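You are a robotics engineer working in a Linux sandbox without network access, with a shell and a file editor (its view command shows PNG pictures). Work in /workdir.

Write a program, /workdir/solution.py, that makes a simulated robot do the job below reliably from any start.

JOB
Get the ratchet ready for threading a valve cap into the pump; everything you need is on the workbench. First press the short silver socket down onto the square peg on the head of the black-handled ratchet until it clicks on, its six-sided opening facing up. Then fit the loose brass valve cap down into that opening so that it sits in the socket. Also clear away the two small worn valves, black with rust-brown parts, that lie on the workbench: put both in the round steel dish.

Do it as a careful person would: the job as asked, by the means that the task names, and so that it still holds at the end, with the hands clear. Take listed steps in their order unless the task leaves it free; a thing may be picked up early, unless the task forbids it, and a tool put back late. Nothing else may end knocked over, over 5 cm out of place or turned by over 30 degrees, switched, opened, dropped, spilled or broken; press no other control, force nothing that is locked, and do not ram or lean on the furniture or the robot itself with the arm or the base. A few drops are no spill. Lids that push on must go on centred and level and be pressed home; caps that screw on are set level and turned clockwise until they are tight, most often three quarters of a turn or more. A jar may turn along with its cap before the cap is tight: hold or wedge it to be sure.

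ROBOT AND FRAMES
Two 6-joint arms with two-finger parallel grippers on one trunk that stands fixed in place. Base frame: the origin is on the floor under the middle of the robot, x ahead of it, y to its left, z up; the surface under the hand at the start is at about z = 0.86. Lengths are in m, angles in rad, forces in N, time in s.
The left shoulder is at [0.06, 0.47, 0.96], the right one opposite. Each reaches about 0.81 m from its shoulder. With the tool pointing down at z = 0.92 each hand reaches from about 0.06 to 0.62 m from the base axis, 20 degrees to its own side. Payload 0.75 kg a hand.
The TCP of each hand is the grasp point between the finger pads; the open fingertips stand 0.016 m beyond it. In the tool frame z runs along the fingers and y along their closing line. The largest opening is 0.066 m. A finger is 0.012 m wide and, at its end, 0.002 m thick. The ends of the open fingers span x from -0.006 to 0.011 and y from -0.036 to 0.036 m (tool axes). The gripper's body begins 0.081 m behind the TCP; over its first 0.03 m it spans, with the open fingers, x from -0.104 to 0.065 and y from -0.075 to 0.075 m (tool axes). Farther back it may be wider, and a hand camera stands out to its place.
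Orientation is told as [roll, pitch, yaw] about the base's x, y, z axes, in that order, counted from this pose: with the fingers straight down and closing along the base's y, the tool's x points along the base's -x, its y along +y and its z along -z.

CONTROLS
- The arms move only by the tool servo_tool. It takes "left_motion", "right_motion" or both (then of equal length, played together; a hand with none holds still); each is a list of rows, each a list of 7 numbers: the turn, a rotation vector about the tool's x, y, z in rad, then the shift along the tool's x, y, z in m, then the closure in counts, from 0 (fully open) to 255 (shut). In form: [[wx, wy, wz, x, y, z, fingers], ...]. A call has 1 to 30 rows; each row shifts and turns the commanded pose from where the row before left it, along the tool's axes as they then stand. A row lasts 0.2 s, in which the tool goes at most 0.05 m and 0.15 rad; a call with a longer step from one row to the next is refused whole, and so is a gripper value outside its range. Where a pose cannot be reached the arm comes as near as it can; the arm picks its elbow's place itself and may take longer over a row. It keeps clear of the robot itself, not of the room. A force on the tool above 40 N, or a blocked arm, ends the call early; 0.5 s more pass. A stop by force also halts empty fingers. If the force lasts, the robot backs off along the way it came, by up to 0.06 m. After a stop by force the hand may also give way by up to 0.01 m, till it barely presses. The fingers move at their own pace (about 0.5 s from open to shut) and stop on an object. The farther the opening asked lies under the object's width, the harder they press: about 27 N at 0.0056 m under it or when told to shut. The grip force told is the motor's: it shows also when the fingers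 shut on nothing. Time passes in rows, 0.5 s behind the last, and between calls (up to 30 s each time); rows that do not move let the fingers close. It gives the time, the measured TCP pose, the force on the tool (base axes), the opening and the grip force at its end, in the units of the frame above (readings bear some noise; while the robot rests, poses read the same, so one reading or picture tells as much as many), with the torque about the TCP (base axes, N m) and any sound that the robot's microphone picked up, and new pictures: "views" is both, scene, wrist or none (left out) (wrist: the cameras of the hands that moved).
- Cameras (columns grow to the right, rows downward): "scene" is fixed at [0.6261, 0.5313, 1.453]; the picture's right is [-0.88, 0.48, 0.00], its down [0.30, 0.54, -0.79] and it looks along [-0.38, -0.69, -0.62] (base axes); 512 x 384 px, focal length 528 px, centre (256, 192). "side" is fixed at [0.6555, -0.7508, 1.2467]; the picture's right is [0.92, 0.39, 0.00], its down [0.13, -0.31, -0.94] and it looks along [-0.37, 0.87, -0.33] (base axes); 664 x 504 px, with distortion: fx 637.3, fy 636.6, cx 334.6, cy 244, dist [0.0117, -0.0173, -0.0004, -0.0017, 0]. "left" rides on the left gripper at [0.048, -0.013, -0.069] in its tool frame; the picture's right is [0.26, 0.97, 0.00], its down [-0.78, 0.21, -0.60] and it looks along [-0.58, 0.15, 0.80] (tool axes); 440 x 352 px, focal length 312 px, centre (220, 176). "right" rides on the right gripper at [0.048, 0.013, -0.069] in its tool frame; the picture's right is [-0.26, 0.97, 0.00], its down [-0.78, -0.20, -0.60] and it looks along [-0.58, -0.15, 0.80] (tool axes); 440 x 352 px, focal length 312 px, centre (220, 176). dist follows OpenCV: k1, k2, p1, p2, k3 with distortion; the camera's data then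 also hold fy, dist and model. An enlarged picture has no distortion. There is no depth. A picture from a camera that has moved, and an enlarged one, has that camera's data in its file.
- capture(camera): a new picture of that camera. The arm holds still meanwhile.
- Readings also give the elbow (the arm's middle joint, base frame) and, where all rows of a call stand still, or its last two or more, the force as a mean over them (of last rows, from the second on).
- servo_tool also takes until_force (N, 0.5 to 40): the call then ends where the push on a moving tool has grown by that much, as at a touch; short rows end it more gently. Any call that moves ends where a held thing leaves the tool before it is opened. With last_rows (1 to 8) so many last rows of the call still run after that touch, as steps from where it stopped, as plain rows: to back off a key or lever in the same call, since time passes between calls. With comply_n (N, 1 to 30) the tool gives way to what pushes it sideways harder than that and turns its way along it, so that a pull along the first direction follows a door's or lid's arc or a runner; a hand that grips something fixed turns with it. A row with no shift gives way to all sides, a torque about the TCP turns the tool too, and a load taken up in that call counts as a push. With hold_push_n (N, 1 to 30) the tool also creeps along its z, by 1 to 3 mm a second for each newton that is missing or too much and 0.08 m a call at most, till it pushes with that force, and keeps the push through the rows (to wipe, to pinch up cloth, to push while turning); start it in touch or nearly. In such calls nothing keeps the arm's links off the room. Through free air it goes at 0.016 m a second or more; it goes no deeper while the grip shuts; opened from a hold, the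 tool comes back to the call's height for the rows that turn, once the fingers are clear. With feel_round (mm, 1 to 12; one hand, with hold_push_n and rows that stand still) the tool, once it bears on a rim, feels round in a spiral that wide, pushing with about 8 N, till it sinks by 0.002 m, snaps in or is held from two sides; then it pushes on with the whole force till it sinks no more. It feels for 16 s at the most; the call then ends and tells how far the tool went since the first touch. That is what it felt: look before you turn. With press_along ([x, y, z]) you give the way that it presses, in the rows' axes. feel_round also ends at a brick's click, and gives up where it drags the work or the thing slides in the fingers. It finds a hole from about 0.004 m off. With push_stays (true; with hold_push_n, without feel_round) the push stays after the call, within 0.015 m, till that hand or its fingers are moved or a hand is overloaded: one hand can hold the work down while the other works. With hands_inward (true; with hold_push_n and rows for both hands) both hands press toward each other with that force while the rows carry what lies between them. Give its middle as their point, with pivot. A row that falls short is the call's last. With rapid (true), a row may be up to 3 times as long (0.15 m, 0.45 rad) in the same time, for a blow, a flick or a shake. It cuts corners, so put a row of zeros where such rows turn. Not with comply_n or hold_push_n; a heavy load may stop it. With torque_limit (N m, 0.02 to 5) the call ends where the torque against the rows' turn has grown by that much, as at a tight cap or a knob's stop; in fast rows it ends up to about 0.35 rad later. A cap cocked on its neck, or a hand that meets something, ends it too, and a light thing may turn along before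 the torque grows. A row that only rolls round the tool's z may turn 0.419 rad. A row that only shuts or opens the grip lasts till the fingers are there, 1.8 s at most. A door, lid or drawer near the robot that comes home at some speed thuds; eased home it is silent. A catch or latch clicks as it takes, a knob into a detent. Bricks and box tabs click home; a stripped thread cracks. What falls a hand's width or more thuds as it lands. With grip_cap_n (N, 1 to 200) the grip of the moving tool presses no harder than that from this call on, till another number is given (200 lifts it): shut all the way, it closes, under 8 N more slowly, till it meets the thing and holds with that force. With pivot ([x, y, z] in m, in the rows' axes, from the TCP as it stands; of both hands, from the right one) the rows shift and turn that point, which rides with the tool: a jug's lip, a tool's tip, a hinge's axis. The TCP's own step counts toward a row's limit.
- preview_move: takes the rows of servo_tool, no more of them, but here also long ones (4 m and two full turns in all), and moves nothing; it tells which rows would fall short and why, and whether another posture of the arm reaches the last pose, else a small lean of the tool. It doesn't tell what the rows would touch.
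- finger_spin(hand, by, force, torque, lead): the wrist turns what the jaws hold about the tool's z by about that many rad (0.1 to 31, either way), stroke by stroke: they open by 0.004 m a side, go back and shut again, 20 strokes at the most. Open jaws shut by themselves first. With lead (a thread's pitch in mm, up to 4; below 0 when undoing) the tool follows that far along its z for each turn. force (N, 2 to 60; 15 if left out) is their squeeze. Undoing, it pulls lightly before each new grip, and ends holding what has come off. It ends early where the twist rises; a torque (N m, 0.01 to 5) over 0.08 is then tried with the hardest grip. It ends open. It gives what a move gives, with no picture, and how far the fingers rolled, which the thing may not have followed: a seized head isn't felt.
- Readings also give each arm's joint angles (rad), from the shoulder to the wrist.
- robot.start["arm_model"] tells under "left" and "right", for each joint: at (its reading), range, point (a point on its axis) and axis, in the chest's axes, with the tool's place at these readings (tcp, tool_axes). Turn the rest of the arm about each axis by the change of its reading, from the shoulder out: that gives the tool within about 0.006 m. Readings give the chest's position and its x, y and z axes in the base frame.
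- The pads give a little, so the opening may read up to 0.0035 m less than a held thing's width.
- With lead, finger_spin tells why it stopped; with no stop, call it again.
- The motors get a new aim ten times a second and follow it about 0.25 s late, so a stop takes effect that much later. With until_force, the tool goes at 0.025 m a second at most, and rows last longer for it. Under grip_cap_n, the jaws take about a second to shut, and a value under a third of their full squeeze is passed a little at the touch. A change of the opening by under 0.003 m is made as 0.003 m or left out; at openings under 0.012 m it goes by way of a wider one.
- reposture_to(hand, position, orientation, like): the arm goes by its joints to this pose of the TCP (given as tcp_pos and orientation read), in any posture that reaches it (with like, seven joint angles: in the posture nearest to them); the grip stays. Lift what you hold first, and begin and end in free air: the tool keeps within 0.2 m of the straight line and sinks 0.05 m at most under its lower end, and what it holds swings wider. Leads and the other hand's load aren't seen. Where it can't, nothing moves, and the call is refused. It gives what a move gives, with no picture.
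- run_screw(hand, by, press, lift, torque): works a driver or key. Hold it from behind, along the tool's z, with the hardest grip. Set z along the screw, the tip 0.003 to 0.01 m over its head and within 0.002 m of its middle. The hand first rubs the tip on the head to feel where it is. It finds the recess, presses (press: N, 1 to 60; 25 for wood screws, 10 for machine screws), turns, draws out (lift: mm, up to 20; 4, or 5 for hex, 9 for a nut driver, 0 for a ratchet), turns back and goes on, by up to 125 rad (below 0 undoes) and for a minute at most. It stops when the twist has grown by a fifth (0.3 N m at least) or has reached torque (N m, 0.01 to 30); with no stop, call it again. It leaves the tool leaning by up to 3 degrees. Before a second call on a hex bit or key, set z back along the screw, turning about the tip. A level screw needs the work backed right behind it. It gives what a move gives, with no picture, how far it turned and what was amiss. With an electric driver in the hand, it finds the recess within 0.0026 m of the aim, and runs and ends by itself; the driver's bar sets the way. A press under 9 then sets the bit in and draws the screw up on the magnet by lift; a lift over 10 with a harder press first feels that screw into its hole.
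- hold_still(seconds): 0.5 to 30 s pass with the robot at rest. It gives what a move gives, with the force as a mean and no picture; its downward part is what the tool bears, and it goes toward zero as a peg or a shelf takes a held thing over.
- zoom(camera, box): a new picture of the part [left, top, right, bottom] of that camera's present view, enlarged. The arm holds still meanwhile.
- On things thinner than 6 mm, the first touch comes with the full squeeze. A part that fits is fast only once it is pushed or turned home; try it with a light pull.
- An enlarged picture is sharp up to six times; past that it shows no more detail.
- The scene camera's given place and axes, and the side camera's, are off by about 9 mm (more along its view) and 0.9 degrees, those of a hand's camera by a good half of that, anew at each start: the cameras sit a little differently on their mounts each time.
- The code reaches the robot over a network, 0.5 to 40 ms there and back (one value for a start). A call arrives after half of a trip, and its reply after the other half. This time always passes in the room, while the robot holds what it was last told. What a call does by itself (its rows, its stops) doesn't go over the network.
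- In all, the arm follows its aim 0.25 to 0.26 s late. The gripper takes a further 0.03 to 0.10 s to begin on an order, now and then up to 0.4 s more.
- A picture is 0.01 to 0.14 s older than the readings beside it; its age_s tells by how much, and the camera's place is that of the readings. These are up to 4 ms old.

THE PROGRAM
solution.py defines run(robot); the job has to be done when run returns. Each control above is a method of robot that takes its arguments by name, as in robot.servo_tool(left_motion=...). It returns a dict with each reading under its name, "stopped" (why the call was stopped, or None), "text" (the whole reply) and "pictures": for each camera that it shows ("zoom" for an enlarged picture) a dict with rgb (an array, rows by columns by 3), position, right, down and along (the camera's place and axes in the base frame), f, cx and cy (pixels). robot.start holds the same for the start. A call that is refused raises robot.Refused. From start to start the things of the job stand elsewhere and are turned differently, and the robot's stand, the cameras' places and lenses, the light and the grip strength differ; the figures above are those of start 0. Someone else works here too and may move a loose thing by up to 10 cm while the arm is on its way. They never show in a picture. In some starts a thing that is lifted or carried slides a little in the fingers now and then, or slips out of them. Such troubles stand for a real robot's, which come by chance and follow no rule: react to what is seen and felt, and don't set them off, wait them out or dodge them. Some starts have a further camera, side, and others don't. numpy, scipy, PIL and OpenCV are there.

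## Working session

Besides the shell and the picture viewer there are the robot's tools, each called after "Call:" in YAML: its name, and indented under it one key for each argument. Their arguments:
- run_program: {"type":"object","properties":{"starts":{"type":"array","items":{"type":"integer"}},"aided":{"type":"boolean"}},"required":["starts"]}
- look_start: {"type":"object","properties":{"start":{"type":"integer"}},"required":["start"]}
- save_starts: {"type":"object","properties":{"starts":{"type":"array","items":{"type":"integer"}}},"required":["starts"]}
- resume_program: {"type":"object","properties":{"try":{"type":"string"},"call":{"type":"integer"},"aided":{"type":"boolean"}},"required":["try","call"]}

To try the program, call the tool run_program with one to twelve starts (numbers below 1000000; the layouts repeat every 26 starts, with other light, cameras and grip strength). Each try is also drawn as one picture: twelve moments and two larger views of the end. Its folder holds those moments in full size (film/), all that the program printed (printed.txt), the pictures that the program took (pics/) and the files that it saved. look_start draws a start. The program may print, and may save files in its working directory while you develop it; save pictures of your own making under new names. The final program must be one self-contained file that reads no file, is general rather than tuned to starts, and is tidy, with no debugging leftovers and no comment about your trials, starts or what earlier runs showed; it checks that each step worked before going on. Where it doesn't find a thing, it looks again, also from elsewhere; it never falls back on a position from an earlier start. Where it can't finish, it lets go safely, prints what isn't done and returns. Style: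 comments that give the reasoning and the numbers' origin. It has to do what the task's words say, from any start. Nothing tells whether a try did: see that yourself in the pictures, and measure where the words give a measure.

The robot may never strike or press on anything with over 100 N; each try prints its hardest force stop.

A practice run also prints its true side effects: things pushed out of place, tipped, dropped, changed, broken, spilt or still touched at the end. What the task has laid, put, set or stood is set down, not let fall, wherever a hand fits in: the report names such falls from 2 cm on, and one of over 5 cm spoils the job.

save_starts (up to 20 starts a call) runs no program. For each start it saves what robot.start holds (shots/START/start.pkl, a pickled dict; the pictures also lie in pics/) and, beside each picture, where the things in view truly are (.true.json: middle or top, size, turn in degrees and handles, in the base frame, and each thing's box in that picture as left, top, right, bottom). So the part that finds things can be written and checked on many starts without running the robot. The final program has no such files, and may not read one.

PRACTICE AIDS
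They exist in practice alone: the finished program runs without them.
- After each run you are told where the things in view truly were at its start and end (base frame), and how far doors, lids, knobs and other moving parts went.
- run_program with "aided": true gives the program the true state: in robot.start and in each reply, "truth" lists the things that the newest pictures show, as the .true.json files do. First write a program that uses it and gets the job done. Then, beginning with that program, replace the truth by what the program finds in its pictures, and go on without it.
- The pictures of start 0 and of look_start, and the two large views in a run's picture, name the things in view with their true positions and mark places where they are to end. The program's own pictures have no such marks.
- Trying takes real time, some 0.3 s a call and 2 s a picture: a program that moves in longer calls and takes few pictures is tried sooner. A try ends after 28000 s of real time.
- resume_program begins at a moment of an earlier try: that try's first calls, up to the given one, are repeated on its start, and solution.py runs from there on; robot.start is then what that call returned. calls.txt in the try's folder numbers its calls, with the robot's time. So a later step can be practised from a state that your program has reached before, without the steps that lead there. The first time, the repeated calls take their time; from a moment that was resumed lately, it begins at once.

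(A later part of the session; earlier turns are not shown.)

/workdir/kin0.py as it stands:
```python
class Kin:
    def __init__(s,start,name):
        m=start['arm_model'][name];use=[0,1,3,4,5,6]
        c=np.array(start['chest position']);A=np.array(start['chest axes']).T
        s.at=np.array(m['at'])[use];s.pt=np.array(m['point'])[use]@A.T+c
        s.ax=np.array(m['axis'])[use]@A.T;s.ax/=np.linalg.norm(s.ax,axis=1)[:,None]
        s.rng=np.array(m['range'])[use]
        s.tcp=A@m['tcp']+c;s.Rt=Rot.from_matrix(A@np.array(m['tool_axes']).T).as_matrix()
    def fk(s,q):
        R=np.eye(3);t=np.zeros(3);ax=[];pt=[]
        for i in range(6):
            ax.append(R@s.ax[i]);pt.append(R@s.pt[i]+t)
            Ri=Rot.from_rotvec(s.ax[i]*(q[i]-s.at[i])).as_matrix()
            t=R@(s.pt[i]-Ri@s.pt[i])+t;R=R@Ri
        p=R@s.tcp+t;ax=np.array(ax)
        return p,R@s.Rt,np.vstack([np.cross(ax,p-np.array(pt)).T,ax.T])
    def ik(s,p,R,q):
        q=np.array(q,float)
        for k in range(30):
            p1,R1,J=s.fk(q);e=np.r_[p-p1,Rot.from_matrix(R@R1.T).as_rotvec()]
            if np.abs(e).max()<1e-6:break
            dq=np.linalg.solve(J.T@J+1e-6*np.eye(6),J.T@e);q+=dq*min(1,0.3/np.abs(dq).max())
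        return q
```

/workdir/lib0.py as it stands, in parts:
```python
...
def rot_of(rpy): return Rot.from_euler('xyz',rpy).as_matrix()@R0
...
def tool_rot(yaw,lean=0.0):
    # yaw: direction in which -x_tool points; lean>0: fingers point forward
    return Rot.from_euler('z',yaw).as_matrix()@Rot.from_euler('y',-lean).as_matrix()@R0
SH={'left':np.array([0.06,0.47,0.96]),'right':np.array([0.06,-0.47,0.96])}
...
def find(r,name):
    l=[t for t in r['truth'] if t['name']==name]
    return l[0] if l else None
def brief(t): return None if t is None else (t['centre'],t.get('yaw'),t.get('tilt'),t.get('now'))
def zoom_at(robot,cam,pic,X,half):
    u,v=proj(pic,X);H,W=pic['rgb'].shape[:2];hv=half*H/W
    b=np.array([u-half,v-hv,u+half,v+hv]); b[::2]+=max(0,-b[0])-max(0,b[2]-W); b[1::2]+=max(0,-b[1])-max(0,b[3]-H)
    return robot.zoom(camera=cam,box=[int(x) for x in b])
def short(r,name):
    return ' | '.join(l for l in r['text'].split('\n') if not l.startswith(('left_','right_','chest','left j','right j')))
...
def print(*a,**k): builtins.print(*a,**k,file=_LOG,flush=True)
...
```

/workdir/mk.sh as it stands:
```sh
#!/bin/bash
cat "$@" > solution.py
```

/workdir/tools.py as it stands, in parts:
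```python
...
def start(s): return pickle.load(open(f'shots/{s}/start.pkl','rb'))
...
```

```bash
cd /workdir; cat runs/009_start18/log.txt
```

```text
up
[-1.6  3.2  0.6] [1.1 2.2 7.8] [1.  2.4 7.3] [  3.5   6.6  14.2   2.2 -10.8  -1.5] [ 1.2 -2.4  6. ]
[-1.   1.5 -2.6] [1.  1.9 7.6] [0.9 1.5 6.9] [  2.8   6.   14.6   2.3 -11.6  -2.1] [ 2.4 -3.2  6.5]
[-0.7  1.2 -2.7] [1.  1.6 6.3] [0.7 1.6 5.7] [  2.3   4.2  13.4   2.1 -10.6  -0.6] [ 3.  -4.8  6.6]
[-1.2  0.4 -3.6] [0.1 1.  4.4] [-0.1  0.9  3.9] [ 1.1  5.5  5.1  2.3 -5.6 -1.8] [ 3.4 -5.6  6. ]
[-2.6 -0.2 -7.1] [0.5 0.5 5.6] [0.3 0.6 5.1] [ 1.   5.8  8.5  0.2 -7.3 -1.5] [ 2.6 -4.9  6.3]
[-0.8  0.5 -2.5] [0.9 1.1 5.9] [0.9 1.  5.3] [ 2.2  5.8  9.1  0.  -6.  -0.2] [ 1.  -4.3  6.6]
[-0.9 -0.1 -2.8] [1.  0.6 7.8] [0.7 0.6 7.1] [  1.1   6.2  14.8   0.2 -12.1  -1.3] [ 1.3 -3.   6. ]
up+side
[-0.5 -0.3 -7.6] [0.2 2.  0.9] [-0.   1.9  0.5] [ 3.9 -2.5  7.4 -0.2 -8.   1.6] [ 5.2 -7.8  5.8]
[ -2.3   0.6 -11.8] [-0.3  0.9  0. ] [-0.4  0.8 -0.4] [ 1.6 -1.1  2.2  0.1 -4.  -0.8] [ 6.2 -8.8  4.8]
[-1.3 -0.6 -9.3] [0.6 0.9 1.7] [0.  1.2 0.8] [ 1.8 -2.9 10.8  0.1 -9.9 -0.6] [ 6.5 -8.4  5.2]
[-0.9  0.  -6. ] [0.5 1.7 2.7] [0.3 1.6 2.3] [ 3.3 -0.7 10.2 -0.1 -9.5  1. ] [ 4.9 -6.1  6.3]
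[-1.4 -0.8 -7.5] [0.4 2.1 3.5] [-0.1  1.9  2.3] [ 4.1  1.5  9.1 -0.3 -8.6  1.8] [ 4.7 -6.4  5.6]
[-1.1 -1.8 -5.9] [0.8 1.4 4.5] [0.6 1.3 4. ] [ 2.7  2.5 10.5 -0.1 -7.9  0.3] [ 2.4 -4.7  6.2]
[-1.6  0.2 -6.6] [-0.2  1.8  4.5] [-0.2  1.9  3.2] [ 3.5  4.9  6.6 -0.2 -8.5  1.2] [ 4.6 -5.8  6.6]
up+side slow
[ -1.4  -0.6 -10. ] [0.5 0.4 0.7] [-0.   0.4  0.3] [ 1.5 -3.8  9.  -1.9 -8.2 -0.4] [ 7.1 -8.4  4.9]
[ -2.1  -1.2 -11.5] [0.3 0.2 1.7] [0.1 0.  1.4] [  1.   -3.5  12.   -1.9 -12.4  -0.9] [ 6.3 -7.6  5. ]
[-0.3 -1.7 -6.2] [ 1.3 -0.1  4.1] [ 1.1 -0.2  3.6] [  0.6  -3.1  18.9  -1.8 -15.8  -1.3] [ 4.1 -6.5  6.1]
[-0.2 -3.2 -3.9] [1.3 0.2 5.3] [1.1 0.  4.8] [  0.2  -1.3  19.7   0.3 -16.4  -2.2] [ 4.1 -5.9  5.9]
[-0.9 -3.1 -6.1] [ 1.  -1.2  4.9] [ 0.9 -1.2  4.4] [ -1.7  -0.3  16.7  -1.4 -14.4  -3.6] [ 4.4 -6.3  6.4]
[ 0.3 -2.6 -1.9] [ 2.5 -1.3  9.1] [ 2.4 -1.5  8.7] [ -2.    0.9  28.1  -1.4 -20.   -4. ] [ 2.  -2.3  6.9]
[-0.4 -3.5 -2.5] [ 1.3 -2.5  8. ] [ 1.1 -2.6  7.5] [ -4.3   2.7  21.8  -1.  -18.4  -6.4] [ 3.2 -5.   6.1]
up+side+in
[ 0.1 -3.4  3.2] [  0.6  -1.7 -11.6] [  0.4  -1.8 -11.5] [ -3.2 -31.6  16.8  -0.4 -16.1  -5.4] [ 11.8 -20.5   1. ]
[-1.3 -3.6  2.9] [  1.7  -1.  -12.1] [  1.5  -1.1 -12. ] [ -1.4 -37.9  25.8  -1.6 -20.9  -3.3] [ 13.1 -20.2   2.2]
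[-1.4 -3.9  4.1] [  1.5  -0.6 -13.3] [  1.4  -0.6 -13.3] [ -1.2 -37.   20.2   0.4 -15.2  -3.7] [ 13.3 -21.5   2.5]
[-0.4 -2.8  3.6] [  2.3  -2.6 -12.9] [  2.2  -2.7 -12.8] [ -4.6 -40.6  27.8  -1.2 -20.2  -6.6] [ 12.8 -20.8   2. ]
[ 0.5 -5.4  1.8] [  1.6  -2.8 -13.7] [  1.3  -2.7 -13.7] [ -5.6 -36.6  18.2   1.  -12.6  -8.2] [ 13.1 -21.5   1.5]
[-1.6 -3.9  2.1] [  1.1  -1.3 -13.8] [  0.9  -1.3 -13.7] [ -2.7 -34.8  14.8   0.7 -11.1  -5.2] [ 12.9 -20.6   1.8]
[ 0.6 -3.9  2.5] [  2.1  -1.6 -14.2] [  1.9  -1.8 -14.2] [ -3.4 -38.9  20.6   0.8 -12.7  -6. ] [ 14.2 -21.3   2.5]
```

```bash
cd /workdir; cat > arm1.py <<'E'
class Arm2:
    def __init__(s,robot,name):
        s.robot=robot;s.name=name;s.grip=0;s.K=Kin(robot.start,name)
        s.take(robot.start);s.Rg=s.R
    def take(s,r):
        s.r=r;n=s.name
        s.p=np.array(r[n+'_tcp_pos']);s.R=rot_of(r[n+'_orientation'])
        s.F=np.array(r[n+'_contact_force']);s.open=r[n+'_opening']
    def shift(s,d,R=None,step=0.03,still=0,**kw):
        rv=np.zeros(3) if R is None else Rot.from_matrix(s.Rg.T@R).as_rotvec()
        n=int(max(1,np.ceil(np.linalg.norm(d)/step),np.ceil(np.linalg.norm(rv)/0.12)))
        rows=[];Rk=s.Rg.copy()
        for k in range(n):
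            rows.append([*map(float,rv/n),*map(float,Rk.T@np.array(d)/n),s.grip]);Rk=Rk@Rot.from_rotvec(rv/n).as_matrix()
        rows+=[[0,0,0,0,0,0,s.grip]]*still
        r=s.robot.servo_tool(**{s.name+'_motion':rows},**kw);s.take(r);s.Rg=Rk
        if r['stopped']:
            print('   stop:',r['stopped'])
            if 'left the tool' in r['stopped']: raise SystemError('slip')
        return r
    def settle(s,p,R=None,tol=0.001,n=4,step=0.03):
        es=[]
        for k in range(n):
            r=s.shift((p-s.p)*(1 if k==0 else 0.8),R,step);es.append(((s.p-p)*1e3).round(1).tolist())
            if np.linalg.norm((s.p-p)*[1,1,0.4])<tol:break
        print('  settle',np.round(p,3),es,np.degrees(Rot.from_matrix(s.R@s.Rg.T).as_rotvec()).round(1))
        return r
    def fingers(s,w,**kw):
        s.grip=float(np.clip(255*(1-w/0.066),0,255))
        r=s.robot.servo_tool(**{s.name+'_motion':[[0,0,0,0,0,0,s.grip]]},**kw);s.take(r)
        print('  fingers',w,s.open,r[s.name+'_grip_force'],r['stopped']);return r
E
cat > e2.py <<'E'
def near(a,ref,per): return ref+(a-ref+per/2)%per-per/2
def run(robot):
    try: go(robot)
    except SystemError: print('slipped')
def go(robot):
    L=Arm2(robot,'left');Rr=Arm2(robot,'right')
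    side=robot.start['pictures']['side']
    def see(name,X=None):
        r=robot.capture(camera='left') if X is None else zoom_at(robot,'side',side,X,55)
        t=find(r,name)
        if t is None: t=find(robot.capture(camera='left'),name)
        print(name,brief(t),'tcp',L.p,'drive',brief(find(r,'ratchet wrench drive')));return t
    Rr.shift(np.array([0.2,-0.42,1.09])-Rr.p,step=0.05)
    t=find(robot.start,'wrench socket');s=np.array(t['centre'])
    plan={0.417:[(30,0),(0,2.5)],0.493:[(15,0),(7,0),(0,0)],0.45:[(0,3.5),(0,0)]}[s[0]]
    rad=np.arctan2(*(s-SH['left'])[1::-1])
    yaw=near(np.radians(t['yaw']),rad,np.pi/3)
    L.settle(s+[0,0,0.05],tool_rot(yaw,0.1),n=1)
    t=see('wrench socket');s=np.array(t['centre'])
    L.settle(s+[0,0,0.05],n=1);L.settle(s+[0,0,0.014])
    L.fingers(0)
    L.shift([0,0,0.06])
    t=see('wrench socket')
    peg=np.array(find(robot.start,'ratchet wrench drive')['centre'])
    rad=np.arctan2(*(peg-SH['left'])[1::-1])
    y2=near(yaw-np.radians(t['yaw']),rad,np.pi/2)
    print('yaw',np.degrees([rad,y2]))
    for dy,off in plan:
        print('TRY',dy,off)
        L.settle(peg+[0,0,0.005+0.016+0.03+0.014],tool_rot(y2+np.radians(dy),0.1),n=1)
        t=see('wrench socket')
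        L.settle(L.p+peg+[off*1e-3,0,0.005+0.016+0.006]-t['centre'])
        t=see('wrench socket',peg+[0,0,.015])
        r=L.shift([0,0,-0.02],step=0.002,until_force=6);print(short(r,'left'))
        t=see('wrench socket',peg+[0,0,.015])
        r=robot.servo_tool(left_motion=[[0,0,0,0,0,0,255]]*5,hold_push_n=20,feel_round=4);L.take(r);print(r['text'])
        t=see('wrench socket',peg+[0,0,.015])
        if t['centre'][2]<0.902:break
        L.shift([0,0,0.04])
    L.fingers(0.05);L.shift([0,0,0.06]);ts=see('wrench socket',peg+[0,0,.015])
    t=find(robot.start,'brass valve cap');s=np.array(t['centre'])
    rad=np.arctan2(*(s-SH['left'])[1::-1])
    yaw=near(np.radians(t['yaw']),rad,np.pi/3)
    L.settle(s+[0,0,0.07],tool_rot(yaw,0.3),n=1)
    t=see('brass valve cap');s=np.array(t['centre'])
    L.settle(s+[0,0,0.05],n=1);L.settle(s+[0,0,0.0045]-0.016*L.Rg[:,2])
    see('brass valve cap')
    L.fingers(0);see('brass valve cap')
    L.shift([0,0,0.1]);t=see('brass valve cap')
    rad=np.arctan2(*(peg-SH['left'])[1::-1])
    y2=near(yaw-np.radians(t['yaw'])+np.radians(ts['yaw']),rad,np.pi/3)
    goal=np.array(ts['centre'])+[0,0,0.016+0.0125]
    L.settle(goal+[0,0,0.03]+L.p-t['centre'],tool_rot(y2,0.3),n=1);t=see('brass valve cap')
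    L.settle(L.p+goal+[0,0,0.003]-t['centre']);t=see('brass valve cap',goal)
    r=L.shift([0,0,-0.03],step=0.002,until_force=6);print(short(r,'left'));t=see('brass valve cap',goal)
    r=robot.servo_tool(left_motion=[[0,0,0,0,0,0,255]]*5,hold_push_n=10,feel_round=3);L.take(r);print(short(r,'left'));t=see('brass valve cap',goal)
    L.fingers(0.05);L.shift([0,0,0.06]);t=see('brass valve cap',goal);see('wrench socket')
E
./mk.sh lib0.py kin0.py arm1.py e2.py
```

```text
(no output)
```

Call:
run_program:
  starts: [26,21,23]
  aided: true

```text
start 26: the program ran to its end; ended at 62 s after 52 calls; force stops 0; side effects: socket tipped; picture: runs/010_start26/film.png
truly, at the start (base frame, m): ratchet wrench drive middle [0.36, 0.042, 0.887], turned to -0.0 degrees (shut 0.0, open 360.0); brass valve cap middle [0.516, 0.066, 0.873], turned -172.0 degrees; wrench socket middle [0.417, 0.13, 0.876], turned -42.0 degrees; worn valve middle [0.41, -0.048, 0.869], turned 50.0 degrees; steel parts dish middle [0.414, -0.218, 0.881], turned -31.0 degrees; worn valve middle [0.412, 0.04, 0.869], turned -33.0 degrees; ratchet wrench middle [0.36, 0.153, 0.874], turned -90.0 degrees; coupler sleeve middle [0.618, 0.218, 1.209], slid to -0.0 (shut 0.0, open 0.005); wheel middle [0.593, -0.084, 0.962], turned to -0.0 degrees (shut 0.0, open 360.0); off button middle [0.616, -0.112, 1.194], slid to -0.0 (shut 0.0, open 0.004); on button middle [0.616, -0.112, 1.214], slid to -0.0 (shut 0.0, open 0.004); brass blanking plug middle [0.685, 0.083, 1.208], turned 0.0 degrees; flat screwdriver middle [0.552, 0.467, 0.87], turned 1.0 degrees; pressure knob middle [0.689, 0.218, 1.279], turned to 0.0 degrees (shut 0.0, open 330.0); warning tag middle [0.689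, -0.256, 1.099], turned to -0.0 degrees (shut 0.0, open 80.0)
truly, at the end (base frame, m): ratchet wrench drive middle [0.358, 0.044, 0.887], turned to -0.1 degrees (shut 0.0, open 360.0); brass valve cap middle [0.393, 0.002, 0.905], turned -166.0 degrees; wrench socket middle [0.388, 0.005, 0.876], turned 133.0 degrees; worn valve middle [0.41, -0.048, 0.869], turned 50.0 degrees; steel parts dish middle [0.414, -0.218, 0.881], turned -31.0 degrees; worn valve middle [0.412, 0.04, 0.869], turned -33.0 degrees; ratchet wrench middle [0.359, 0.155, 0.874], turned -91.0 degrees; wheel middle [0.593, -0.084, 0.962], turned to -0.0 degrees (shut 0.0, open 360.0); off button middle [0.616, -0.112, 1.194], slid to -0.0 (shut 0.0, open 0.004); on button middle [0.616, -0.112, 1.214], slid to -0.0 (shut 0.0, open 0.004); coupler sleeve middle [0.618, 0.218, 1.209], slid to -0.0 (shut 0.0, open 0.005); brass blanking plug middle [0.685, 0.083, 1.208], turned 0.0 degrees; warning tag middle [0.689, -0.256, 1.099], turned to -0.0 degrees (shut 0.0, open 80.0)
truly, parts that move: ratchet wrench drive turns from 0 (shut) to 360 (open) degrees: -0 at the start, -0.1 to -0 on the way, -0.1 at the end; coupler sleeve slides from 0 (shut) to 5 (open) mm: -0 at the start, -0 to -0 on the way, -0 at the end; wheel turns from 0 (shut) to 360 (open) degrees: -0 at the start, -0 to -0 on the way, -0 at the end; off button slides from 0 (shut) to 4 (open) mm: -0 at the start, -0 to -0 on the way, -0 at the end; on button slides from 0 (shut) to 4 (open) mm: -0 at the start, -0 to -0 on the way, -0 at the end; pressure knob turns from 0 (shut) to 330 (open) degrees: 0 at the start, 0 to 0 on the way, 0 at the end; warning tag turns from 0 (shut) to 80 (open) degrees: -0 at the start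, -0 to -0 on the way, -0 at the end; torque setting grip turns from 0 (shut) to 300 (open) degrees: 0 at the start, 0 to 0 on the way, 0 at the end

start 21: the program ran to its end; ended at 103 s after 75 calls; force stops 0; side effects: valve cap tipped; socket tipped; picture: runs/010_start21/film.png
truly, at the start (base frame, m): ratchet wrench drive middle [0.36, 0.042, 0.887], turned to -0.0 degrees (shut 0.0, open 360.0); brass valve cap middle [0.493, 0.053, 0.873], turned 128.0 degrees; wrench socket middle [0.493, 0.191, 0.876], turned 174.0 degrees; worn valve middle [0.44, 0.01, 0.869], turned -163.0 degrees; steel parts dish middle [0.447, -0.213, 0.881], turned 129.0 degrees; worn valve middle [0.403, 0.198, 0.869], turned -106.0 degrees; ratchet wrench middle [0.36, 0.153, 0.874], turned -90.0 degrees; ratchet wrench reversing dial middle [0.36, 0.042, 0.863], turned to -0.0 degrees (shut 0.0, open 40.0); coupler sleeve middle [0.618, 0.218, 1.209], slid to -0.0 (shut 0.0, open 0.005); wheel middle [0.593, -0.084, 0.962], turned to -0.0 degrees (shut 0.0, open 360.0); off button middle [0.616, -0.112, 1.194], slid to -0.0 (shut 0.0, open 0.004); on button middle [0.616, -0.112, 1.214], slid to -0.0 (shut 0.0, open 0.004); relief valve middle [0.68, 0.061, 1.144], turned 0.0 degrees; brass blanking plug middle [0.685, 0.083, 1.208], turned 0.0 degrees; flat screwdriver middle [0.552, 0.467, 0.87], turned 1.0 degrees; pressure knob middle [0.689, 0.218, 1.279], turned to 0.0 degrees (shut 0.0, open 330.0)
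truly, at the end (base frame, m): ratchet wrench drive middle [0.358, 0.041, 0.887], turned to 0.2 degrees (shut 0.0, open 360.0); brass valve cap middle [0.49, 0.139, 0.87], turned 160.0 degrees; wrench socket middle [0.3, 0.063, 0.874], turned -138.0 degrees; worn valve middle [0.44, 0.01, 0.869], turned -163.0 degrees; steel parts dish middle [0.447, -0.213, 0.881], turned 129.0 degrees; worn valve middle [0.403, 0.198, 0.869], turned -106.0 degrees; ratchet wrench reversing dial middle [0.358, 0.041, 0.863], turned to 0.3 degrees (shut 0.0, open 40.0); ratchet wrench middle [0.358, 0.152, 0.874], turned -90.0 degrees
truly, parts that move: ratchet wrench drive turns from 0 (shut) to 360 (open) degrees: -0 at the start, -0 to 0.3 on the way, 0.2 at the end; ratchet wrench reversing dial turns from 0 (shut) to 40 (open) degrees: -0 at the start, -0 to 0.4 on the way, 0.3 at the end; coupler sleeve slides from 0 (shut) to 5 (open) mm: -0 at the start, -0 to -0 on the way, -0 at the end; wheel turns from 0 (shut) to 360 (open) degrees: -0 at the start, -0 to -0 on the way, -0 at the end; off button slides from 0 (shut) to 4 (open) mm: -0 at the start, -0 to -0 on the way, -0 at the end; on button slides from 0 (shut) to 4 (open) mm: -0 at the start, -0 to -0 on the way, -0 at the end; pressure knob turns from 0 (shut) to 330 (open) degrees: 0 at the start, 0 to 0 on the way, 0 at the end; torque setting grip turns from 0 (shut) to 300 (open) degrees: 0 at the start, 0 to 0 on the way, 0 at the end

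start 23: the program ran to its end; ended at 67 s after 49 calls; force stops 0; side effects: none; picture: runs/010_start23/film.png
truly, at the start (base frame, m): ratchet wrench drive middle [0.31, 0.042, 0.887], turned to -0.0 degrees (shut 0.0, open 360.0); brass valve cap middle [0.408, 0.141, 0.873], turned 46.0 degrees; wrench socket middle [0.45, 0.259, 0.876], turned 136.0 degrees; worn valve middle [0.416, -0.054, 0.869], turned -34.0 degrees; steel parts dish middle [0.33, -0.217, 0.881], turned 140.0 degrees; worn valve middle [0.427, 0.055, 0.869], turned -44.0 degrees; ratchet wrench middle [0.31, 0.153, 0.874], turned -90.0 degrees; ratchet wrench reversing dial middle [0.31, 0.042, 0.863], turned to -0.0 degrees (shut 0.0, open 40.0); coupler sleeve middle [0.568, 0.218, 1.209], slid to -0.0 (shut 0.0, open 0.005); wheel middle [0.543, -0.084, 0.962], turned to -0.0 degrees (shut 0.0, open 360.0); off button middle [0.566, -0.112, 1.194], slid to -0.0 (shut 0.0, open 0.004); on button middle [0.566, -0.112, 1.214], slid to -0.0 (shut 0.0, open 0.004); brass blanking plug middle [0.635, 0.083, 1.208], turned 0.0 degrees; pressure knob middle [0.639, 0.218, 1.279], turned to 0.0 degrees (shut 0.0, open 330.0); flat screwdriver middle [0.502, 0.468, 0.87], turned 1.0 degrees; warning tag middle [0.639, -0.255, 1.099], turned to -0.0 degrees (shut 0.0, open 80.0)
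truly, at the end (base frame, m): ratchet wrench drive middle [0.31, 0.042, 0.887], turned to -0.0 degrees (shut 0.0, open 360.0); brass valve cap middle [0.419, 0.201, 0.888], turned -3.0 degrees; wrench socket middle [0.42, 0.202, 0.876], turned 139.0 degrees; worn valve middle [0.416, -0.054, 0.869], turned -34.0 degrees; steel parts dish middle [0.33, -0.217, 0.881], turned 140.0 degrees; worn valve middle [0.427, 0.055, 0.869], turned -44.0 degrees; ratchet wrench middle [0.31, 0.153, 0.874], turned -90.0 degrees; ratchet wrench reversing dial middle [0.31, 0.042, 0.863], turned to -0.0 degrees (shut 0.0, open 40.0); flat screwdriver middle [0.502, 0.468, 0.87], turned 1.0 degrees; coupler sleeve middle [0.568, 0.218, 1.209], slid to -0.0 (shut 0.0, open 0.005); wheel middle [0.543, -0.084, 0.962], turned to -0.0 degrees (shut 0.0, open 360.0); torque setting grip middle [0.398, 0.559, 0.874], turned to 0.0 degrees (shut 0.0, open 300.0); brass blanking plug middle [0.635, 0.083, 1.208], turned 0.0 degrees; pressure knob middle [0.639, 0.218, 1.279], turned to 0.0 degrees (shut 0.0, open 330.0); off button middle [0.566, -0.112, 1.194], slid to -0.0 (shut 0.0, open 0.004); pressure washer middle [0.725, 0.021, 1.315], turned -90.0 degrees
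truly, parts that move: ratchet wrench drive turns from 0 (shut) to 360 (open) degrees: -0 at the start, -0 to -0 on the way, -0 at the end; ratchet wrench reversing dial turns from 0 (shut) to 40 (open) degrees: -0 at the start, -0 to -0 on the way, -0 at the end; coupler sleeve slides from 0 (shut) to 5 (open) mm: -0 at the start, -0 to -0 on the way, -0 at the end; wheel turns from 0 (shut) to 360 (open) degrees: -0 at the start, -0 to -0 on the way, -0 at the end; off button slides from 0 (shut) to 4 (open) mm: -0 at the start, -0 to -0 on the way, -0 at the end; on button slides from 0 (shut) to 4 (open) mm: -0 at the start, -0 to -0 on the way, -0 at the end; pressure knob turns from 0 (shut) to 330 (open) degrees: 0 at the start, 0 to 0 on the way, 0 at the end; warning tag turns from 0 (shut) to 80 (open) degrees: -0 at the start, -0 to -0 on the way, -0 at the end
```

```bash
cd /workdir; for d in runs/01[012]*; do echo == $d; grep -v -e '^left_' -e '^right_' -e '^chest' -e 'joints allow' $d/log.txt | cut -c1-330; done
```

```text
== runs/010_start21
  settle [0.493 0.191 0.926] [[-4.9, 0.0, 1.7]] [0.1 0.7 0.3]
wrench socket ([0.493, 0.191, 0.876], 174.0, 0, None) tcp [0.4881 0.191  0.9277] drive ([0.36, 0.042, 0.887], None, None, -0.0)
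  settle [0.493 0.191 0.926] [[1.3, -0.3, 0.0]] [-0.1  0.4  0.3]
  settle [0.493 0.191 0.89 ] [[3.0, -1.2, 5.5], [1.0, 0.2, -0.9], [0.9, 0.3, -1.3], [0.2, 0.8, -2.2]] [-0.3  0.1  0.3]
  fingers 0 0.0283 28.6 None
wrench socket ([0.489, 0.191, 0.915], 174.0, 2, None) tcp [0.49   0.1945 0.9251] drive ([0.36, 0.042, 0.887], None, None, -0.0)
yaw [-54.97205769 -90.        ]
TRY 15 0
  settle [0.36  0.042 0.952] [[4.9, 0.1, 20.9]] [ 0.1 -0.1  0.4]
wrench socket ([0.361, 0.036, 0.963], 105.0, 2, None) tcp [0.3649 0.0421 0.9729] drive ([0.36, 0.042, 0.887], None, None, -0.0)
  settle [0.364 0.048 0.924] [[-1.2, -3.6, 5.5], [-1.4, -0.9, -1.4], [-0.6, -0.3, -1.8]] [-0.  -0.1  0. ]
wrench socket ([0.36, 0.042, 0.912], 105.0, 3, None) tcp [0.3633 0.0478 0.9221] drive ([0.36, 0.042, 0.887], None, None, -0.0)
   stop: stopped in row 6 (left hand): the force on the tool changed by as much as was asked; the commanded pose now lies on the row's line, as far along as the tool got
clock: 17.8 | stopped in row 6 (left hand): the force on the tool changed by as much as was asked; the commanded pose now lies on the row's line, as far along as the tool got
wrench socket ([0.36, 0.044, 0.909], 104.0, 1, None) tcp [0.3628 0.0497 0.9185] drive ([0.36, 0.042, 0.887], None, None, -0.0)
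clock: 31.0
the left tool went since the first touch: [0.007, -0.0095, -0.0216]
stopped in row 5 (left hand): it sank and bears again, or is held from two sides; the commanded pose is now the measured one
wrench socket ([0.37, 0.029, 0.905], 99.0, 33, None) tcp [0.3718 0.0373 0.8965] drive ([0.36, 0.042, 0.887], None, None, 0.3)
TRY 7 0
  settle [0.36  0.042 0.952] [[2.2, 1.0, -1.2]] [0.2 0.3 0.7]
wrench socket ([0.359, 0.034, 0.96], 91.0, 34, None) tcp [0.3622 0.043  0.9508] drive ([0.36, 0.042, 0.887], None, None, 0.3)
  settle [0.363 0.051 0.905] [[-2.0, -2.9, 11.0], [-0.6, -1.4, 4.4], [0.0, -0.5, 1.9]] [-0.9 -0.4  0.1]
wrench socket ([0.361, 0.042, 0.916], 91.0, 33, None) tcp [0.3632 0.0505 0.9067] drive ([0.36, 0.042, 0.887], None, None, 0.3)
   stop: stopped in row 8 (left hand): the force on the tool changed by as much as was asked; the commanded pose now lies on the row's line, as far along as the tool got
clock: 37.6 | stopped in row 8 (left hand): the force on the tool changed by as much as was asked; the commanded pose now lies on the row's line, as far along as the tool got
wrench socket ([0.362, 0.041, 0.911], 92.0, 32, None) tcp [0.3644 0.0497 0.9022] drive ([0.36, 0.042, 0.887], None, None, 0.3)
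clock: 44.5
the left tool went since the first touch: [0.0021, -0.0078, -0.0051]
stopped in row 5 (left hand): it sank and bears again, or is held from two sides; the commanded pose is now the measured one
wrench socket ([0.365, 0.031, 0.91], 93.0, 50, None) tcp [0.3679 0.0399 0.8967] drive ([0.36, 0.042, 0.887], None, None, 0.3)
TRY 0 0
  settle [0.36  0.042 0.952] [[2.3, 2.2, -0.2]] [-1.7 -0.6  0.6]
wrench socket ([0.359, 0.035, 0.965], 86.0, 52, None) tcp [0.3623 0.0442 0.9518] drive ([0.36, 0.042, 0.887], None, None, 0.3)
  settle [0.363 0.051 0.901] [[-1.0, -7.3, 20.4], [0.5, -3.0, 6.9], [1.3, -0.8, 2.7], [1.2, -0.7, 0.7]] [-3.8 -2.  -0. ]
wrench socket ([0.361, 0.042, 0.915], 88.0, 50, None) tcp [0.3645 0.0505 0.9015] drive ([0.36, 0.042, 0.887], None, None, 0.3)
   stop: stopped in row 6 (left hand): the force on the tool changed by as much as was asked; the commanded pose now lies on the row's line, as far along as the tool got
clock: 51.4 | stopped in row 6 (left hand): the force on the tool changed by as much as was asked; the commanded pose now lies on the row's line, as far along as the tool got
wrench socket ([0.361, 0.042, 0.91], 88.0, 50, None) tcp [0.3641 0.0513 0.8972] drive ([0.36, 0.042, 0.887], None, None, 0.3)
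clock: 69.4
the left tool went since the first touch: [-0.0061, 0.0022, 0.0]
wrench socket ([0.357, 0.041, 0.911], 89.0, 49, None) tcp [0.3597 0.0501 0.8971] drive ([0.357, 0.041, 0.887], None, None, 0.2)
  fingers 0.05 0.0504 0.1 None
wrench socket ([0.3, 0.063, 0.874], -138.0, 92, None) tcp [0.3569 0.0615 0.9652] drive ([0.358, 0.041, 0.887], None, None, 0.2)
  settle [0.493 0.053 0.943] [[-4.1, 0.8, 23.7]] [-3.3 -1.   0.3]
brass valve cap ([0.493, 0.053, 0.873], 128.0, 0, None) tcp [0.4889 0.0538 0.9667] drive ([0.358, 0.041, 0.887], None, None, 0.2)
  settle [0.493 0.053 0.923] [[6.8, -5.6, 6.7]] [-3.9 -1.7  0.6]
  settle [0.49  0.057 0.893] [[0.8, -1.2, -9.9], [-0.2, 0.7, -11.9], [-2.9, 3.3, -12.4], [-2.3, 2.2, -4.6]] [-2.2  0.2  0.5]
brass valve cap ([0.49, 0.139, 0.87], 160.0, 78, None) tcp [0.4878 0.0589 0.8882] drive ([0.358, 0.041, 0.887], None, None, 0.2)
  fingers 0 0.0 22.5 None
brass valve cap ([0.49, 0.139, 0.87], 160.0, 78, None) tcp [0.4886 0.0587 0.8906] drive ([0.358, 0.041, 0.887], None, None, 0.2)
brass valve cap ([0.49, 0.139, 0.87], 160.0, 78, None) tcp [0.489  0.0607 0.9873] drive ([0.358, 0.041, 0.887], None, None, 0.2)
  settle [ 0.299 -0.015  1.05 ] [[1.1, 2.9, 3.7]] [-1.8 -0.7  0.4]
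brass valve cap ([0.49, 0.139, 0.87], 160.0, 78, None) tcp [ 0.3001 -0.0124  1.0535] drive ([0.358, 0.041, 0.887], None, None, 0.2)
  settle [ 0.11  -0.088  1.089] [[-2.3, 0.1, 22.0], [-2.2, -6.7, -15.0], [0.2, -0.8, -6.5], [0.1, 1.6, 0.9]] [-1.5 -2.3  0.6]
brass valve cap ([0.49, 0.139, 0.87], 160.0, 78, None) tcp [ 0.1102 -0.0868  1.0899] drive ([0.358, 0.041, 0.887], None, None, 0.2)
   stop: stopped in row 2 (left hand): the force on the tool changed by as much as was asked; the commanded pose now lies on the row's line, as far along as the tool got
clock: 87.8 | stopped in row 2 (left hand): the force on the tool changed by as much as was asked; the commanded pose now lies on the row's line, as far along as the tool got
brass valve cap ([0.49, 0.139, 0.87], 160.0, 78, None) tcp [ 0.1101 -0.0879  1.0826] drive ([0.358, 0.041, 0.887], None, None, 0.2)
clock: 100.4
brass valve cap ([0.49, 0.139, 0.87], 160.0, 78, None) tcp [ 0.1298 -0.1057  1.0224] drive ([0.358, 0.041, 0.887], None, None, 0.2)
  fingers 0.05 0.05 0.1 None
brass valve cap ([0.49, 0.139, 0.87], 160.0, 78, None) tcp [ 0.1288 -0.1015  1.0805] drive ([0.358, 0.041, 0.887], None, None, 0.2)
wrench socket ([0.3, 0.063, 0.874], -138.0, 92, None) tcp [ 0.1288 -0.1015  1.0805] drive ([0.358, 0.041, 0.887], None, None, 0.2)
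== runs/010_start23
  settle [0.45  0.259 0.926] [[0.0, -4.0, 6.0]] [-0.6 -0.4  0.2]
wrench socket ([0.45, 0.259, 0.876], 136.0, 0, None) tcp [0.45  0.255 0.932] drive ([0.31, 0.042, 0.887], None, None, -0.0)
  settle [0.45  0.259 0.926] [[0.3, 1.1, -0.9]] [-0.6 -0.4  0.2]
  settle [0.45  0.259 0.89 ] [[1.4, 0.5, 1.4], [0.9, 0.7, -0.6], [0.2, 0.8, -1.3]] [-0.7 -0.3  0.3]
  fingers 0 0.0 17.8 None
wrench socket ([0.419, 0.204, 0.876], 135.0, 0, None) tcp [0.4465 0.2608 0.9292] drive ([0.31, 0.042, 0.887], None, None, -0.0)
yaw [-59.71028037 -89.        ]
TRY 0 3.5
  settle [0.31  0.042 0.952] [[2.2, 2.8, 16.8]] [-0.2 -0.4  0.3]
wrench socket ([0.419, 0.204, 0.876], 135.0, 0, None) tcp [0.3122 0.0448 0.9688] drive ([0.31, 0.042, 0.887], None, None, -0.0)
  settle [ 0.207 -0.117  1.007] [[24.4, 36.9, -11.4], [23.6, 35.0, -7.5], [22.1, 34.8, -7.7], [22.1, 34.8, -8.0]] [-0.3 -0.6 -0. ]
wrench socket ([0.419, 0.204, 0.876], 135.0, 0, None) tcp [ 0.2288 -0.0824  0.9988] drive ([0.31, 0.042, 0.887], None, None, -0.0)
   stop: stopped in row 4 (left hand): the force on the tool changed by as much as was asked; the commanded pose now lies on the row's line, as far along as the tool got
clock: 16.8 | stopped in row 4 (left hand): the force on the tool changed by as much as was asked; the commanded pose now lies on the row's line, as far along as the tool got
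wrench socket ([0.419, 0.204, 0.876], 135.0, 0, None) tcp [ 0.2283 -0.0832  0.9776] drive ([0.31, 0.042, 0.887], None, None, -0.0)
clock: 29.4
wrench socket ([0.419, 0.204, 0.876], 135.0, 0, None) tcp [ 0.2279 -0.0895  0.8981] drive ([0.31, 0.042, 0.887], None, None, -0.0)
  fingers 0.05 0.0496 0.0 None
wrench socket ([0.419, 0.204, 0.876], 135.0, 0, None) tcp [ 0.228  -0.0889  0.9713] drive ([0.31, 0.042, 0.887], None, None, -0.0)
  settle [0.408 0.141 0.943] [[-2.1, -5.0, -10.1]] [ 0.8  1.2 -0.5]
brass valve cap ([0.408, 0.141, 0.873], 46.0, 0, None) tcp [0.4059 0.136  0.9329] drive ([0.31, 0.042, 0.887], None, None, -0.0)
  settle [0.408 0.141 0.923] [[0.3, 1.1, 1.8]] [ 0.4  1.  -0.2]
  settle [0.403 0.142 0.893] [[2.8, 1.5, 14.4], [0.1, -0.3, 4.4], [-0.3, 0.1, 0.2]] [-0.7 -0.2 -0.1]
brass valve cap ([0.408, 0.141, 0.873], 46.0, 0, None) tcp [0.4031 0.1422 0.893 ] drive ([0.31, 0.042, 0.887], None, None, -0.0)
  fingers 0 0.0211 24.0 None
brass valve cap ([0.41, 0.151, 0.873], 47.0, 2, None) tcp [0.403  0.1417 0.8916] drive ([0.31, 0.042, 0.887], None, None, -0.0)
brass valve cap ([0.407, 0.153, 0.952], 47.0, 2, None) tcp [0.4009 0.145  0.9709] drive ([0.31, 0.042, 0.887], None, None, -0.0)
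  settle [0.413 0.196 0.953] [[0.9, -3.1, 6.1]] [ 0.4  1.1 -0. ]
brass valve cap ([0.417, 0.197, 0.94], 14.0, 4, None) tcp [0.4138 0.1929 0.9595] drive ([0.31, 0.042, 0.887], None, None, -0.0)
  settle [0.416 0.2   0.927] [[0.5, 0.3, 13.6], [0.4, 0.2, 4.6], [0.2, 0.4, 1.1]] [-0.8 -0.4 -0.2]
brass valve cap ([0.42, 0.204, 0.909], 14.0, 4, None) tcp [0.416  0.2003 0.9281] drive ([0.31, 0.042, 0.887], None, None, -0.0)
   stop: stopped in row 11 (left hand): the force on the tool changed by as much as was asked; the commanded pose now lies on the row's line, as far along as the tool got
clock: 47.0 | stopped in row 11 (left hand): the force on the tool changed by as much as was asked; the commanded pose now lies on the row's line, as far along as the tool got
brass valve cap ([0.42, 0.204, 0.894], 14.0, 4, None) tcp [0.4163 0.2005 0.913 ] drive ([0.31, 0.042, 0.887], None, None, -0.0)
clock: 64.5 | the left tool went since the first touch: [0.0014, -0.0007, -0.0004]
brass valve cap ([0.422, 0.203, 0.894], 15.0, 4, None) tcp [0.4184 0.1989 0.9129] drive ([0.31, 0.042, 0.887], None, None, -0.0)
  fingers 0.05 0.05 0.1 None
brass valve cap ([0.419, 0.201, 0.888], -3.0, 0, None) tcp [0.4121 0.1986 0.9463] drive ([0.31, 0.042, 0.887], None, None, -0.0)
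wrench socket ([0.42, 0.202, 0.876], 139.0, 0, None) tcp [0.4121 0.1986 0.9463] drive ([0.31, 0.042, 0.887], None, None, -0.0)
== runs/010_start26
  settle [0.417 0.13  0.926] [[-2.6, 1.6, 2.8]] [0.2 0.3 0.2]
wrench socket ([0.417, 0.13, 0.876], -42.0, 0, None) tcp [0.4144 0.1316 0.9288] drive ([0.36, 0.042, 0.887], None, None, -0.0)
  settle [0.417 0.13  0.926] [[0.4, 0.0, -0.3]] [-0.   0.   0.1]
  settle [0.417 0.13  0.89 ] [[3.5, -2.6, 5.2], [1.2, -0.3, -1.8], [0.3, 0.5, -3.3], [-0.2, 0.8, -3.5]] [-0.1  0.   0.1]
  fingers 0 0.028 32.4 None
wrench socket ([0.416, 0.133, 0.92], -43.0, 2, None) tcp [0.4138 0.1321 0.9298] drive ([0.36, 0.042, 0.887], None, None, -0.0)
yaw [-54.97205769 -89.        ]
TRY 30 0
  settle [0.36  0.042 0.952] [[1.6, 1.1, 19.9]] [ 0.  -0.1  0.2]
wrench socket ([0.364, 0.044, 0.962], -59.0, 1, None) tcp [0.3616 0.0431 0.9719] drive ([0.36, 0.042, 0.887], None, None, -0.0)
  settle [0.358 0.041 0.924] [[1.6, -3.4, 5.3], [-0.2, -0.6, -4.3], [-0.4, -0.1, -4.9], [-1.8, 1.8, -4.9]] [ 0.7  0.4 -0.1]
wrench socket ([0.358, 0.044, 0.909], -60.0, 1, None) tcp [0.3558 0.0429 0.919 ] drive ([0.36, 0.042, 0.887], None, None, -0.0)
   stop: stopped in row 4 (left hand): the force on the tool changed by as much as was asked; the commanded pose now lies on the row's line, as far along as the tool got
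clock: 16.1 | stopped in row 4 (left hand): the force on the tool changed by as much as was asked; the commanded pose now lies on the row's line, as far along as the tool got
wrench socket ([0.359, 0.043, 0.909], -60.0, 1, None) tcp [0.357  0.0413 0.9192] drive ([0.36, 0.042, 0.887], None, None, -0.0)
clock: 24.4
the left tool went since the first touch: [0.0078, -0.0104, -0.0204]
stopped in row 5 (left hand): it sank and bears again, or is held from two sides; the commanded pose is now the measured one
wrench socket ([0.37, 0.028, 0.895], -50.0, 72, None) tcp [0.3655 0.03   0.8986] drive ([0.358, 0.044, 0.887], None, None, -0.1)
  fingers 0.05 0.0497 0.0 None
wrench socket ([0.388, 0.007, 0.876], 129.0, 180, None) tcp [0.3632 0.0345 0.9415] drive ([0.358, 0.044, 0.887], None, None, -0.1)
  settle [0.516 0.066 0.943] [[-1.5, -1.3, 24.1]] [-2.8 -1.4 -0.1]
brass valve cap ([0.516, 0.066, 0.873], -172.0, 0, None) tcp [0.5145 0.0647 0.9671] drive ([0.358, 0.044, 0.887], None, None, -0.1)
  settle [0.516 0.066 0.923] [[2.8, -4.5, 4.9]] [-3.5 -2.  -0.2]
  settle [0.513 0.07  0.893] [[1.3, -2.2, -5.2], [-0.3, 0.4, -9.9], [-2.1, 2.6, -10.5], [-1.2, 1.6, -2.8]] [-2.3 -0.5 -0.4]
brass valve cap ([0.516, 0.066, 0.873], -172.0, 0, None) tcp [0.5119 0.0713 0.89  ] drive ([0.358, 0.044, 0.887], None, None, -0.1)
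  fingers 0 0.021 33.2 None
brass valve cap ([0.518, 0.067, 0.874], -174.0, 3, None) tcp [0.5126 0.0718 0.8917] drive ([0.358, 0.044, 0.887], None, None, -0.1)
brass valve cap ([0.516, 0.069, 0.965], -175.0, 3, None) tcp [0.5113 0.074  0.9824] drive ([0.358, 0.044, 0.887], None, None, -0.1)
  settle [0.383 0.012 0.952] [[3.7, 0.0, 5.5]] [-1.5 -0.5 -0.1]
brass valve cap ([0.393, 0.009, 0.939], -170.0, 3, None) tcp [0.387  0.012  0.9574] drive ([0.358, 0.044, 0.887], None, None, -0.1)
  settle [0.382 0.01  0.926] [[0.8, -1.4, 12.5], [-0.4, -0.2, 3.5], [-0.1, -0.7, 3.2], [-0.2, -0.5, 1.3]] [-2.9 -1.6  0.1]
brass valve cap ([0.389, 0.006, 0.909], -170.0, 2, None) tcp [0.3818 0.0095 0.9272] drive ([0.358, 0.044, 0.887], None, None, -0.1)
   stop: stopped in row 8 (left hand): the force on the tool changed by as much as was asked; the commanded pose now lies on the row's line, as far along as the tool got
clock: 41.1 | stopped in row 8 (left hand): the force on the tool changed by as much as was asked; the commanded pose now lies on the row's line, as far along as the tool got
brass valve cap ([0.39, 0.005, 0.905], -170.0, 2, None) tcp [0.3826 0.0084 0.9232] drive ([0.358, 0.044, 0.887], None, None, -0.1)
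clock: 59.2 | the left tool went since the first touch: [0.0017, -0.0016, -0.0052]
brass valve cap ([0.394, 0.002, 0.905], -166.0, 4, None) tcp [0.3875 0.0029 0.9183] drive ([0.358, 0.044, 0.887], None, None, -0.1)
  fingers 0.05 0.05 0.1 None
brass valve cap ([0.393, 0.002, 0.905], -166.0, 0, None) tcp [0.3787 0.0167 0.936 ] drive ([0.358, 0.044, 0.887], None, None, -0.1)
wrench socket ([0.388, 0.005, 0.876], 133.0, 180, None) tcp [0.3787 0.0167 0.936 ] drive ([0.358, 0.044, 0.887], None, None, -0.1)
```

```bash
cd /workdir; cat > arm1.py <<'E'
class Slip(Exception): pass
class Arm3:
    SIDE=np.array([1,1,1,1,-1,1.])
    RUNUP=np.array([5,10,12,8,22,8])*1e-3
    def __init__(s,robot,name):
        s.robot=robot;s.name=name;s.grip=0;s.K=Kin(robot.start,name)
        s.take(robot.start);s.cq=s.q.copy();s.cp,s.cR=s.p.copy(),s.R.copy();s.Rg=s.R
        s.lag=np.array([3,7,11,3,-8,3])*1e-3
    def take(s,r):
        s.r=r;n=s.name
        s.p=np.array(r[n+'_tcp_pos']);s.R=rot_of(r[n+'_orientation'])
        s.F=np.array(r[n+'_contact_force']);s.open=r[n+'_opening']
        s.qr=np.array(r[n+'_joint angles'])[[0,1,3,4,5,6]]
        s.q=s.K.ik(s.p,s.R,s.qr)
    def band(s,q):
        p,R,J=s.K.fk(q);r=np.linalg.norm((p-0.2*R[:,2]-SH[s.name])[:2])
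        return np.array([7,8+70*r,15,7,14,7])*1e-3
    def play(s,poses,step=0.03,still=0,**kw):
        rows=[];cp,cR=s.cp,s.cR;line=[]
        for p,R in poses:
            rv=Rot.from_matrix(cR.T@R).as_rotvec();d=p-cp
            n=int(max(1,np.ceil(np.linalg.norm(d)/step),np.ceil(np.linalg.norm(rv)/0.13)))
            for k in range(n):
                rows.append([*map(float,rv/n),*map(float,cR.T@d/n),s.grip]);line.append((cp,cR,d/n))
                cR=cR@Rot.from_rotvec(rv/n).as_matrix();cp=cp+d/n
        rows+=[[0,0,0,0,0,0,s.grip]]*still
        r=s.robot.servo_tool(**{s.name+'_motion':rows},**kw);s.take(r)
        st=r['stopped']
        if st:
            print('   stop:',st[:90])
            if 'measured one' in st: cp,cR=s.p,s.R
            else:
                k=int(st.split('row ')[1].split()[0])-1;c0,cR,d=line[min(k,len(line)-1)];u=d/max(np.linalg.norm(d),1e-9)
                cp=c0+u*((s.p-c0)@u)
        s.cp,s.cR=cp,cR;s.cq=s.K.ik(cp,cR,s.q)
        if st and 'left the tool' in st: raise Slip()
        return r
    def aim(s,q_from,o,qt):
        e=(qt-q_from)*s.SIDE
        back=s.lag-s.SIDE*s.band(qt)
        return np.where(e>0.001,s.lag,np.where(e<-0.003,back,o))
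    def goto(s,p,R=None,step=0.04,**kw):
        R=s.Rg if R is None else R;s.Rg=R
        qt=s.K.ik(np.array(p),R,s.q);o=s.aim(s.q,s.cq-s.q,qt)
        r=s.play([s.K.fk(qt+o)[:2]],step,**kw)
        print('  goto',np.round(p,3),((s.p-p)*1e3).round(1));return r
    def place(s,p,R=None,tol=0.0008,n=3,step=0.03):
        p=np.array(p,float);R=s.Rg if R is None else R;s.Rg=R;es=[]
        for k in range(n):
            qt=s.K.ik(p,R,s.q);pre=qt-s.SIDE*s.RUNUP
            o=s.aim(s.q,s.cq-s.q,pre)
            r=s.play([s.K.fk(pre+o)[:2]]*2+[s.K.fk(qt+s.lag-s.SIDE*s.RUNUP/2)[:2],s.K.fk(qt+s.lag)[:2]],step)
            e=s.p-p;es.append((e*1e3).round(1).tolist())
            if r['stopped']:break
            s.lag+=0.7*(s.cq-s.q-s.lag)
            if np.linalg.norm(e*[1,1,0.4])<tol:break
        print('  place',p.round(3),es,(s.lag*1e3).round(0))
        return r
    def fingers(s,w,**kw):
        s.grip=float(np.clip(255*(1-w/0.066),0,255))
        r=s.robot.servo_tool(**{s.name+'_motion':[[0,0,0,0,0,0,s.grip]]},**kw);s.take(r)
        print('  fingers',w,s.open,r[s.name+'_grip_force'],r['stopped']);return r
E
cat > e2.py <<'E'
def near(a,ref,per): return ref+(a-ref+per/2)%per-per/2
def run(robot):
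    try: go(robot)
    except Slip: print('slipped')
def go(robot):
    L=Arm3(robot,'left');Rr=Arm3(robot,'right')
    side=robot.start['pictures']['side']
    def see(name,X=None):
        r=robot.capture(camera='left') if X is None else zoom_at(robot,'side',side,X,55)
        t=find(r,name)
        if t is None: t=find(robot.capture(camera='left'),name)
        d=find(r,'ratchet wrench drive')
        print(name[-6:],brief(t)[:3],'tcp',L.p,'drive',d and (d['centre'],d['now']));return t
    def pick(name,lean,dz):
        t=find(robot.start,name)
        for k in range(3):
            s=np.array(t['centre']);rad=np.arctan2(*(s-SH['left'])[1::-1])
            yaw=near(np.radians(t['yaw']),rad,np.pi/3);R=tool_rot(yaw,lean)
            L.goto(s+[0,0,0.065],R)
            L.place(s+[0,0,dz]-0.016*R[:,2],n=2)
            t=see(name)
            if np.linalg.norm(s-t['centre'])<0.003:break
            L.goto(L.p+[0,0,0.06])
        L.fingers(0);L.goto(L.p+[0,0,0.05 if dz<0 else 0.08]);return yaw,see(name)
    Rr.goto([0.2,-0.42,1.09],step=0.05)
    s=find(robot.start,'wrench socket')['centre']
    dy,off={0.417:(0,0),0.493:(6,0),0.45:(0,2.0)}[s[0]]
    yaw,t=pick('wrench socket',0.1,-0.002)
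    peg=np.array(find(robot.start,'ratchet wrench drive')['centre'])
    rad=np.arctan2(*(peg-SH['left'])[1::-1])
    y2=near(yaw-np.radians(t['yaw']),rad,np.pi/2)
    print('TRY',dy,off,'yaw',np.degrees([rad,y2]))
    L.place(peg+[0,0,0.005+0.016+0.02+0.014],tool_rot(y2+np.radians(dy),0.1),n=1)
    t=see('wrench socket')
    for k in range(2):
        L.place(L.p+peg+[off*1e-3,0,0.005+0.016+0.004]-t['centre'])
        t=see('wrench socket',peg+[0,0,.015])
        if np.abs(peg[:2]+[off*1e-3,0]-t['centre'][:2]).max()<0.0005:break
    L.goto(L.p-[0,0,0.004],step=0.002)
    # press with shoulder and elbow only
    for k in range(8):
        J=L.K.fk(L.q)[2];dq=J[:3].T@[0,0,-1.]*np.array([1,1,1,1,1,1])*0.02
        r=L.play([L.K.fk(L.cq+dq)[:2]]);print('   o',((L.cq-L.q)*1e3).round(0),L.F,short(r,'left')[:150])
        t=see('wrench socket',peg+[0,0,.015])
        if t['tilt']>12 or r['stopped'] or 'click' in r['text']:break
    if t['centre'][2]>0.902:return
    L.fingers(0.05);L.goto(L.p+[0,0,0.06]);ts=see('wrench socket',peg+[0,0,.015])
    yaw,t=pick('brass valve cap',0.3,0.005)
    y2=near(yaw-np.radians(t['yaw'])+np.radians(ts['yaw']),rad,np.pi/3)
    goal=np.array(ts['centre'])+[0,0,0.016+0.0125]
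    L.place(goal+[0,0,0.02]+L.p-t['centre'],tool_rot(y2,0.3),n=1);t=see('brass valve cap')
    L.place(L.p+goal+[0,0,0.003]-t['centre']);t=see('brass valve cap',goal)
    r=L.goto(L.p+[0,0,-0.03],step=0.002,until_force=6);t=see('brass valve cap',goal)
    L.fingers(0.05);L.goto(L.p+[0,0,0.06]);t=see('brass valve cap',goal);see('wrench socket')
E
./mk.sh lib0.py kin0.py arm1.py e2.py
```

```text
(no output)
```

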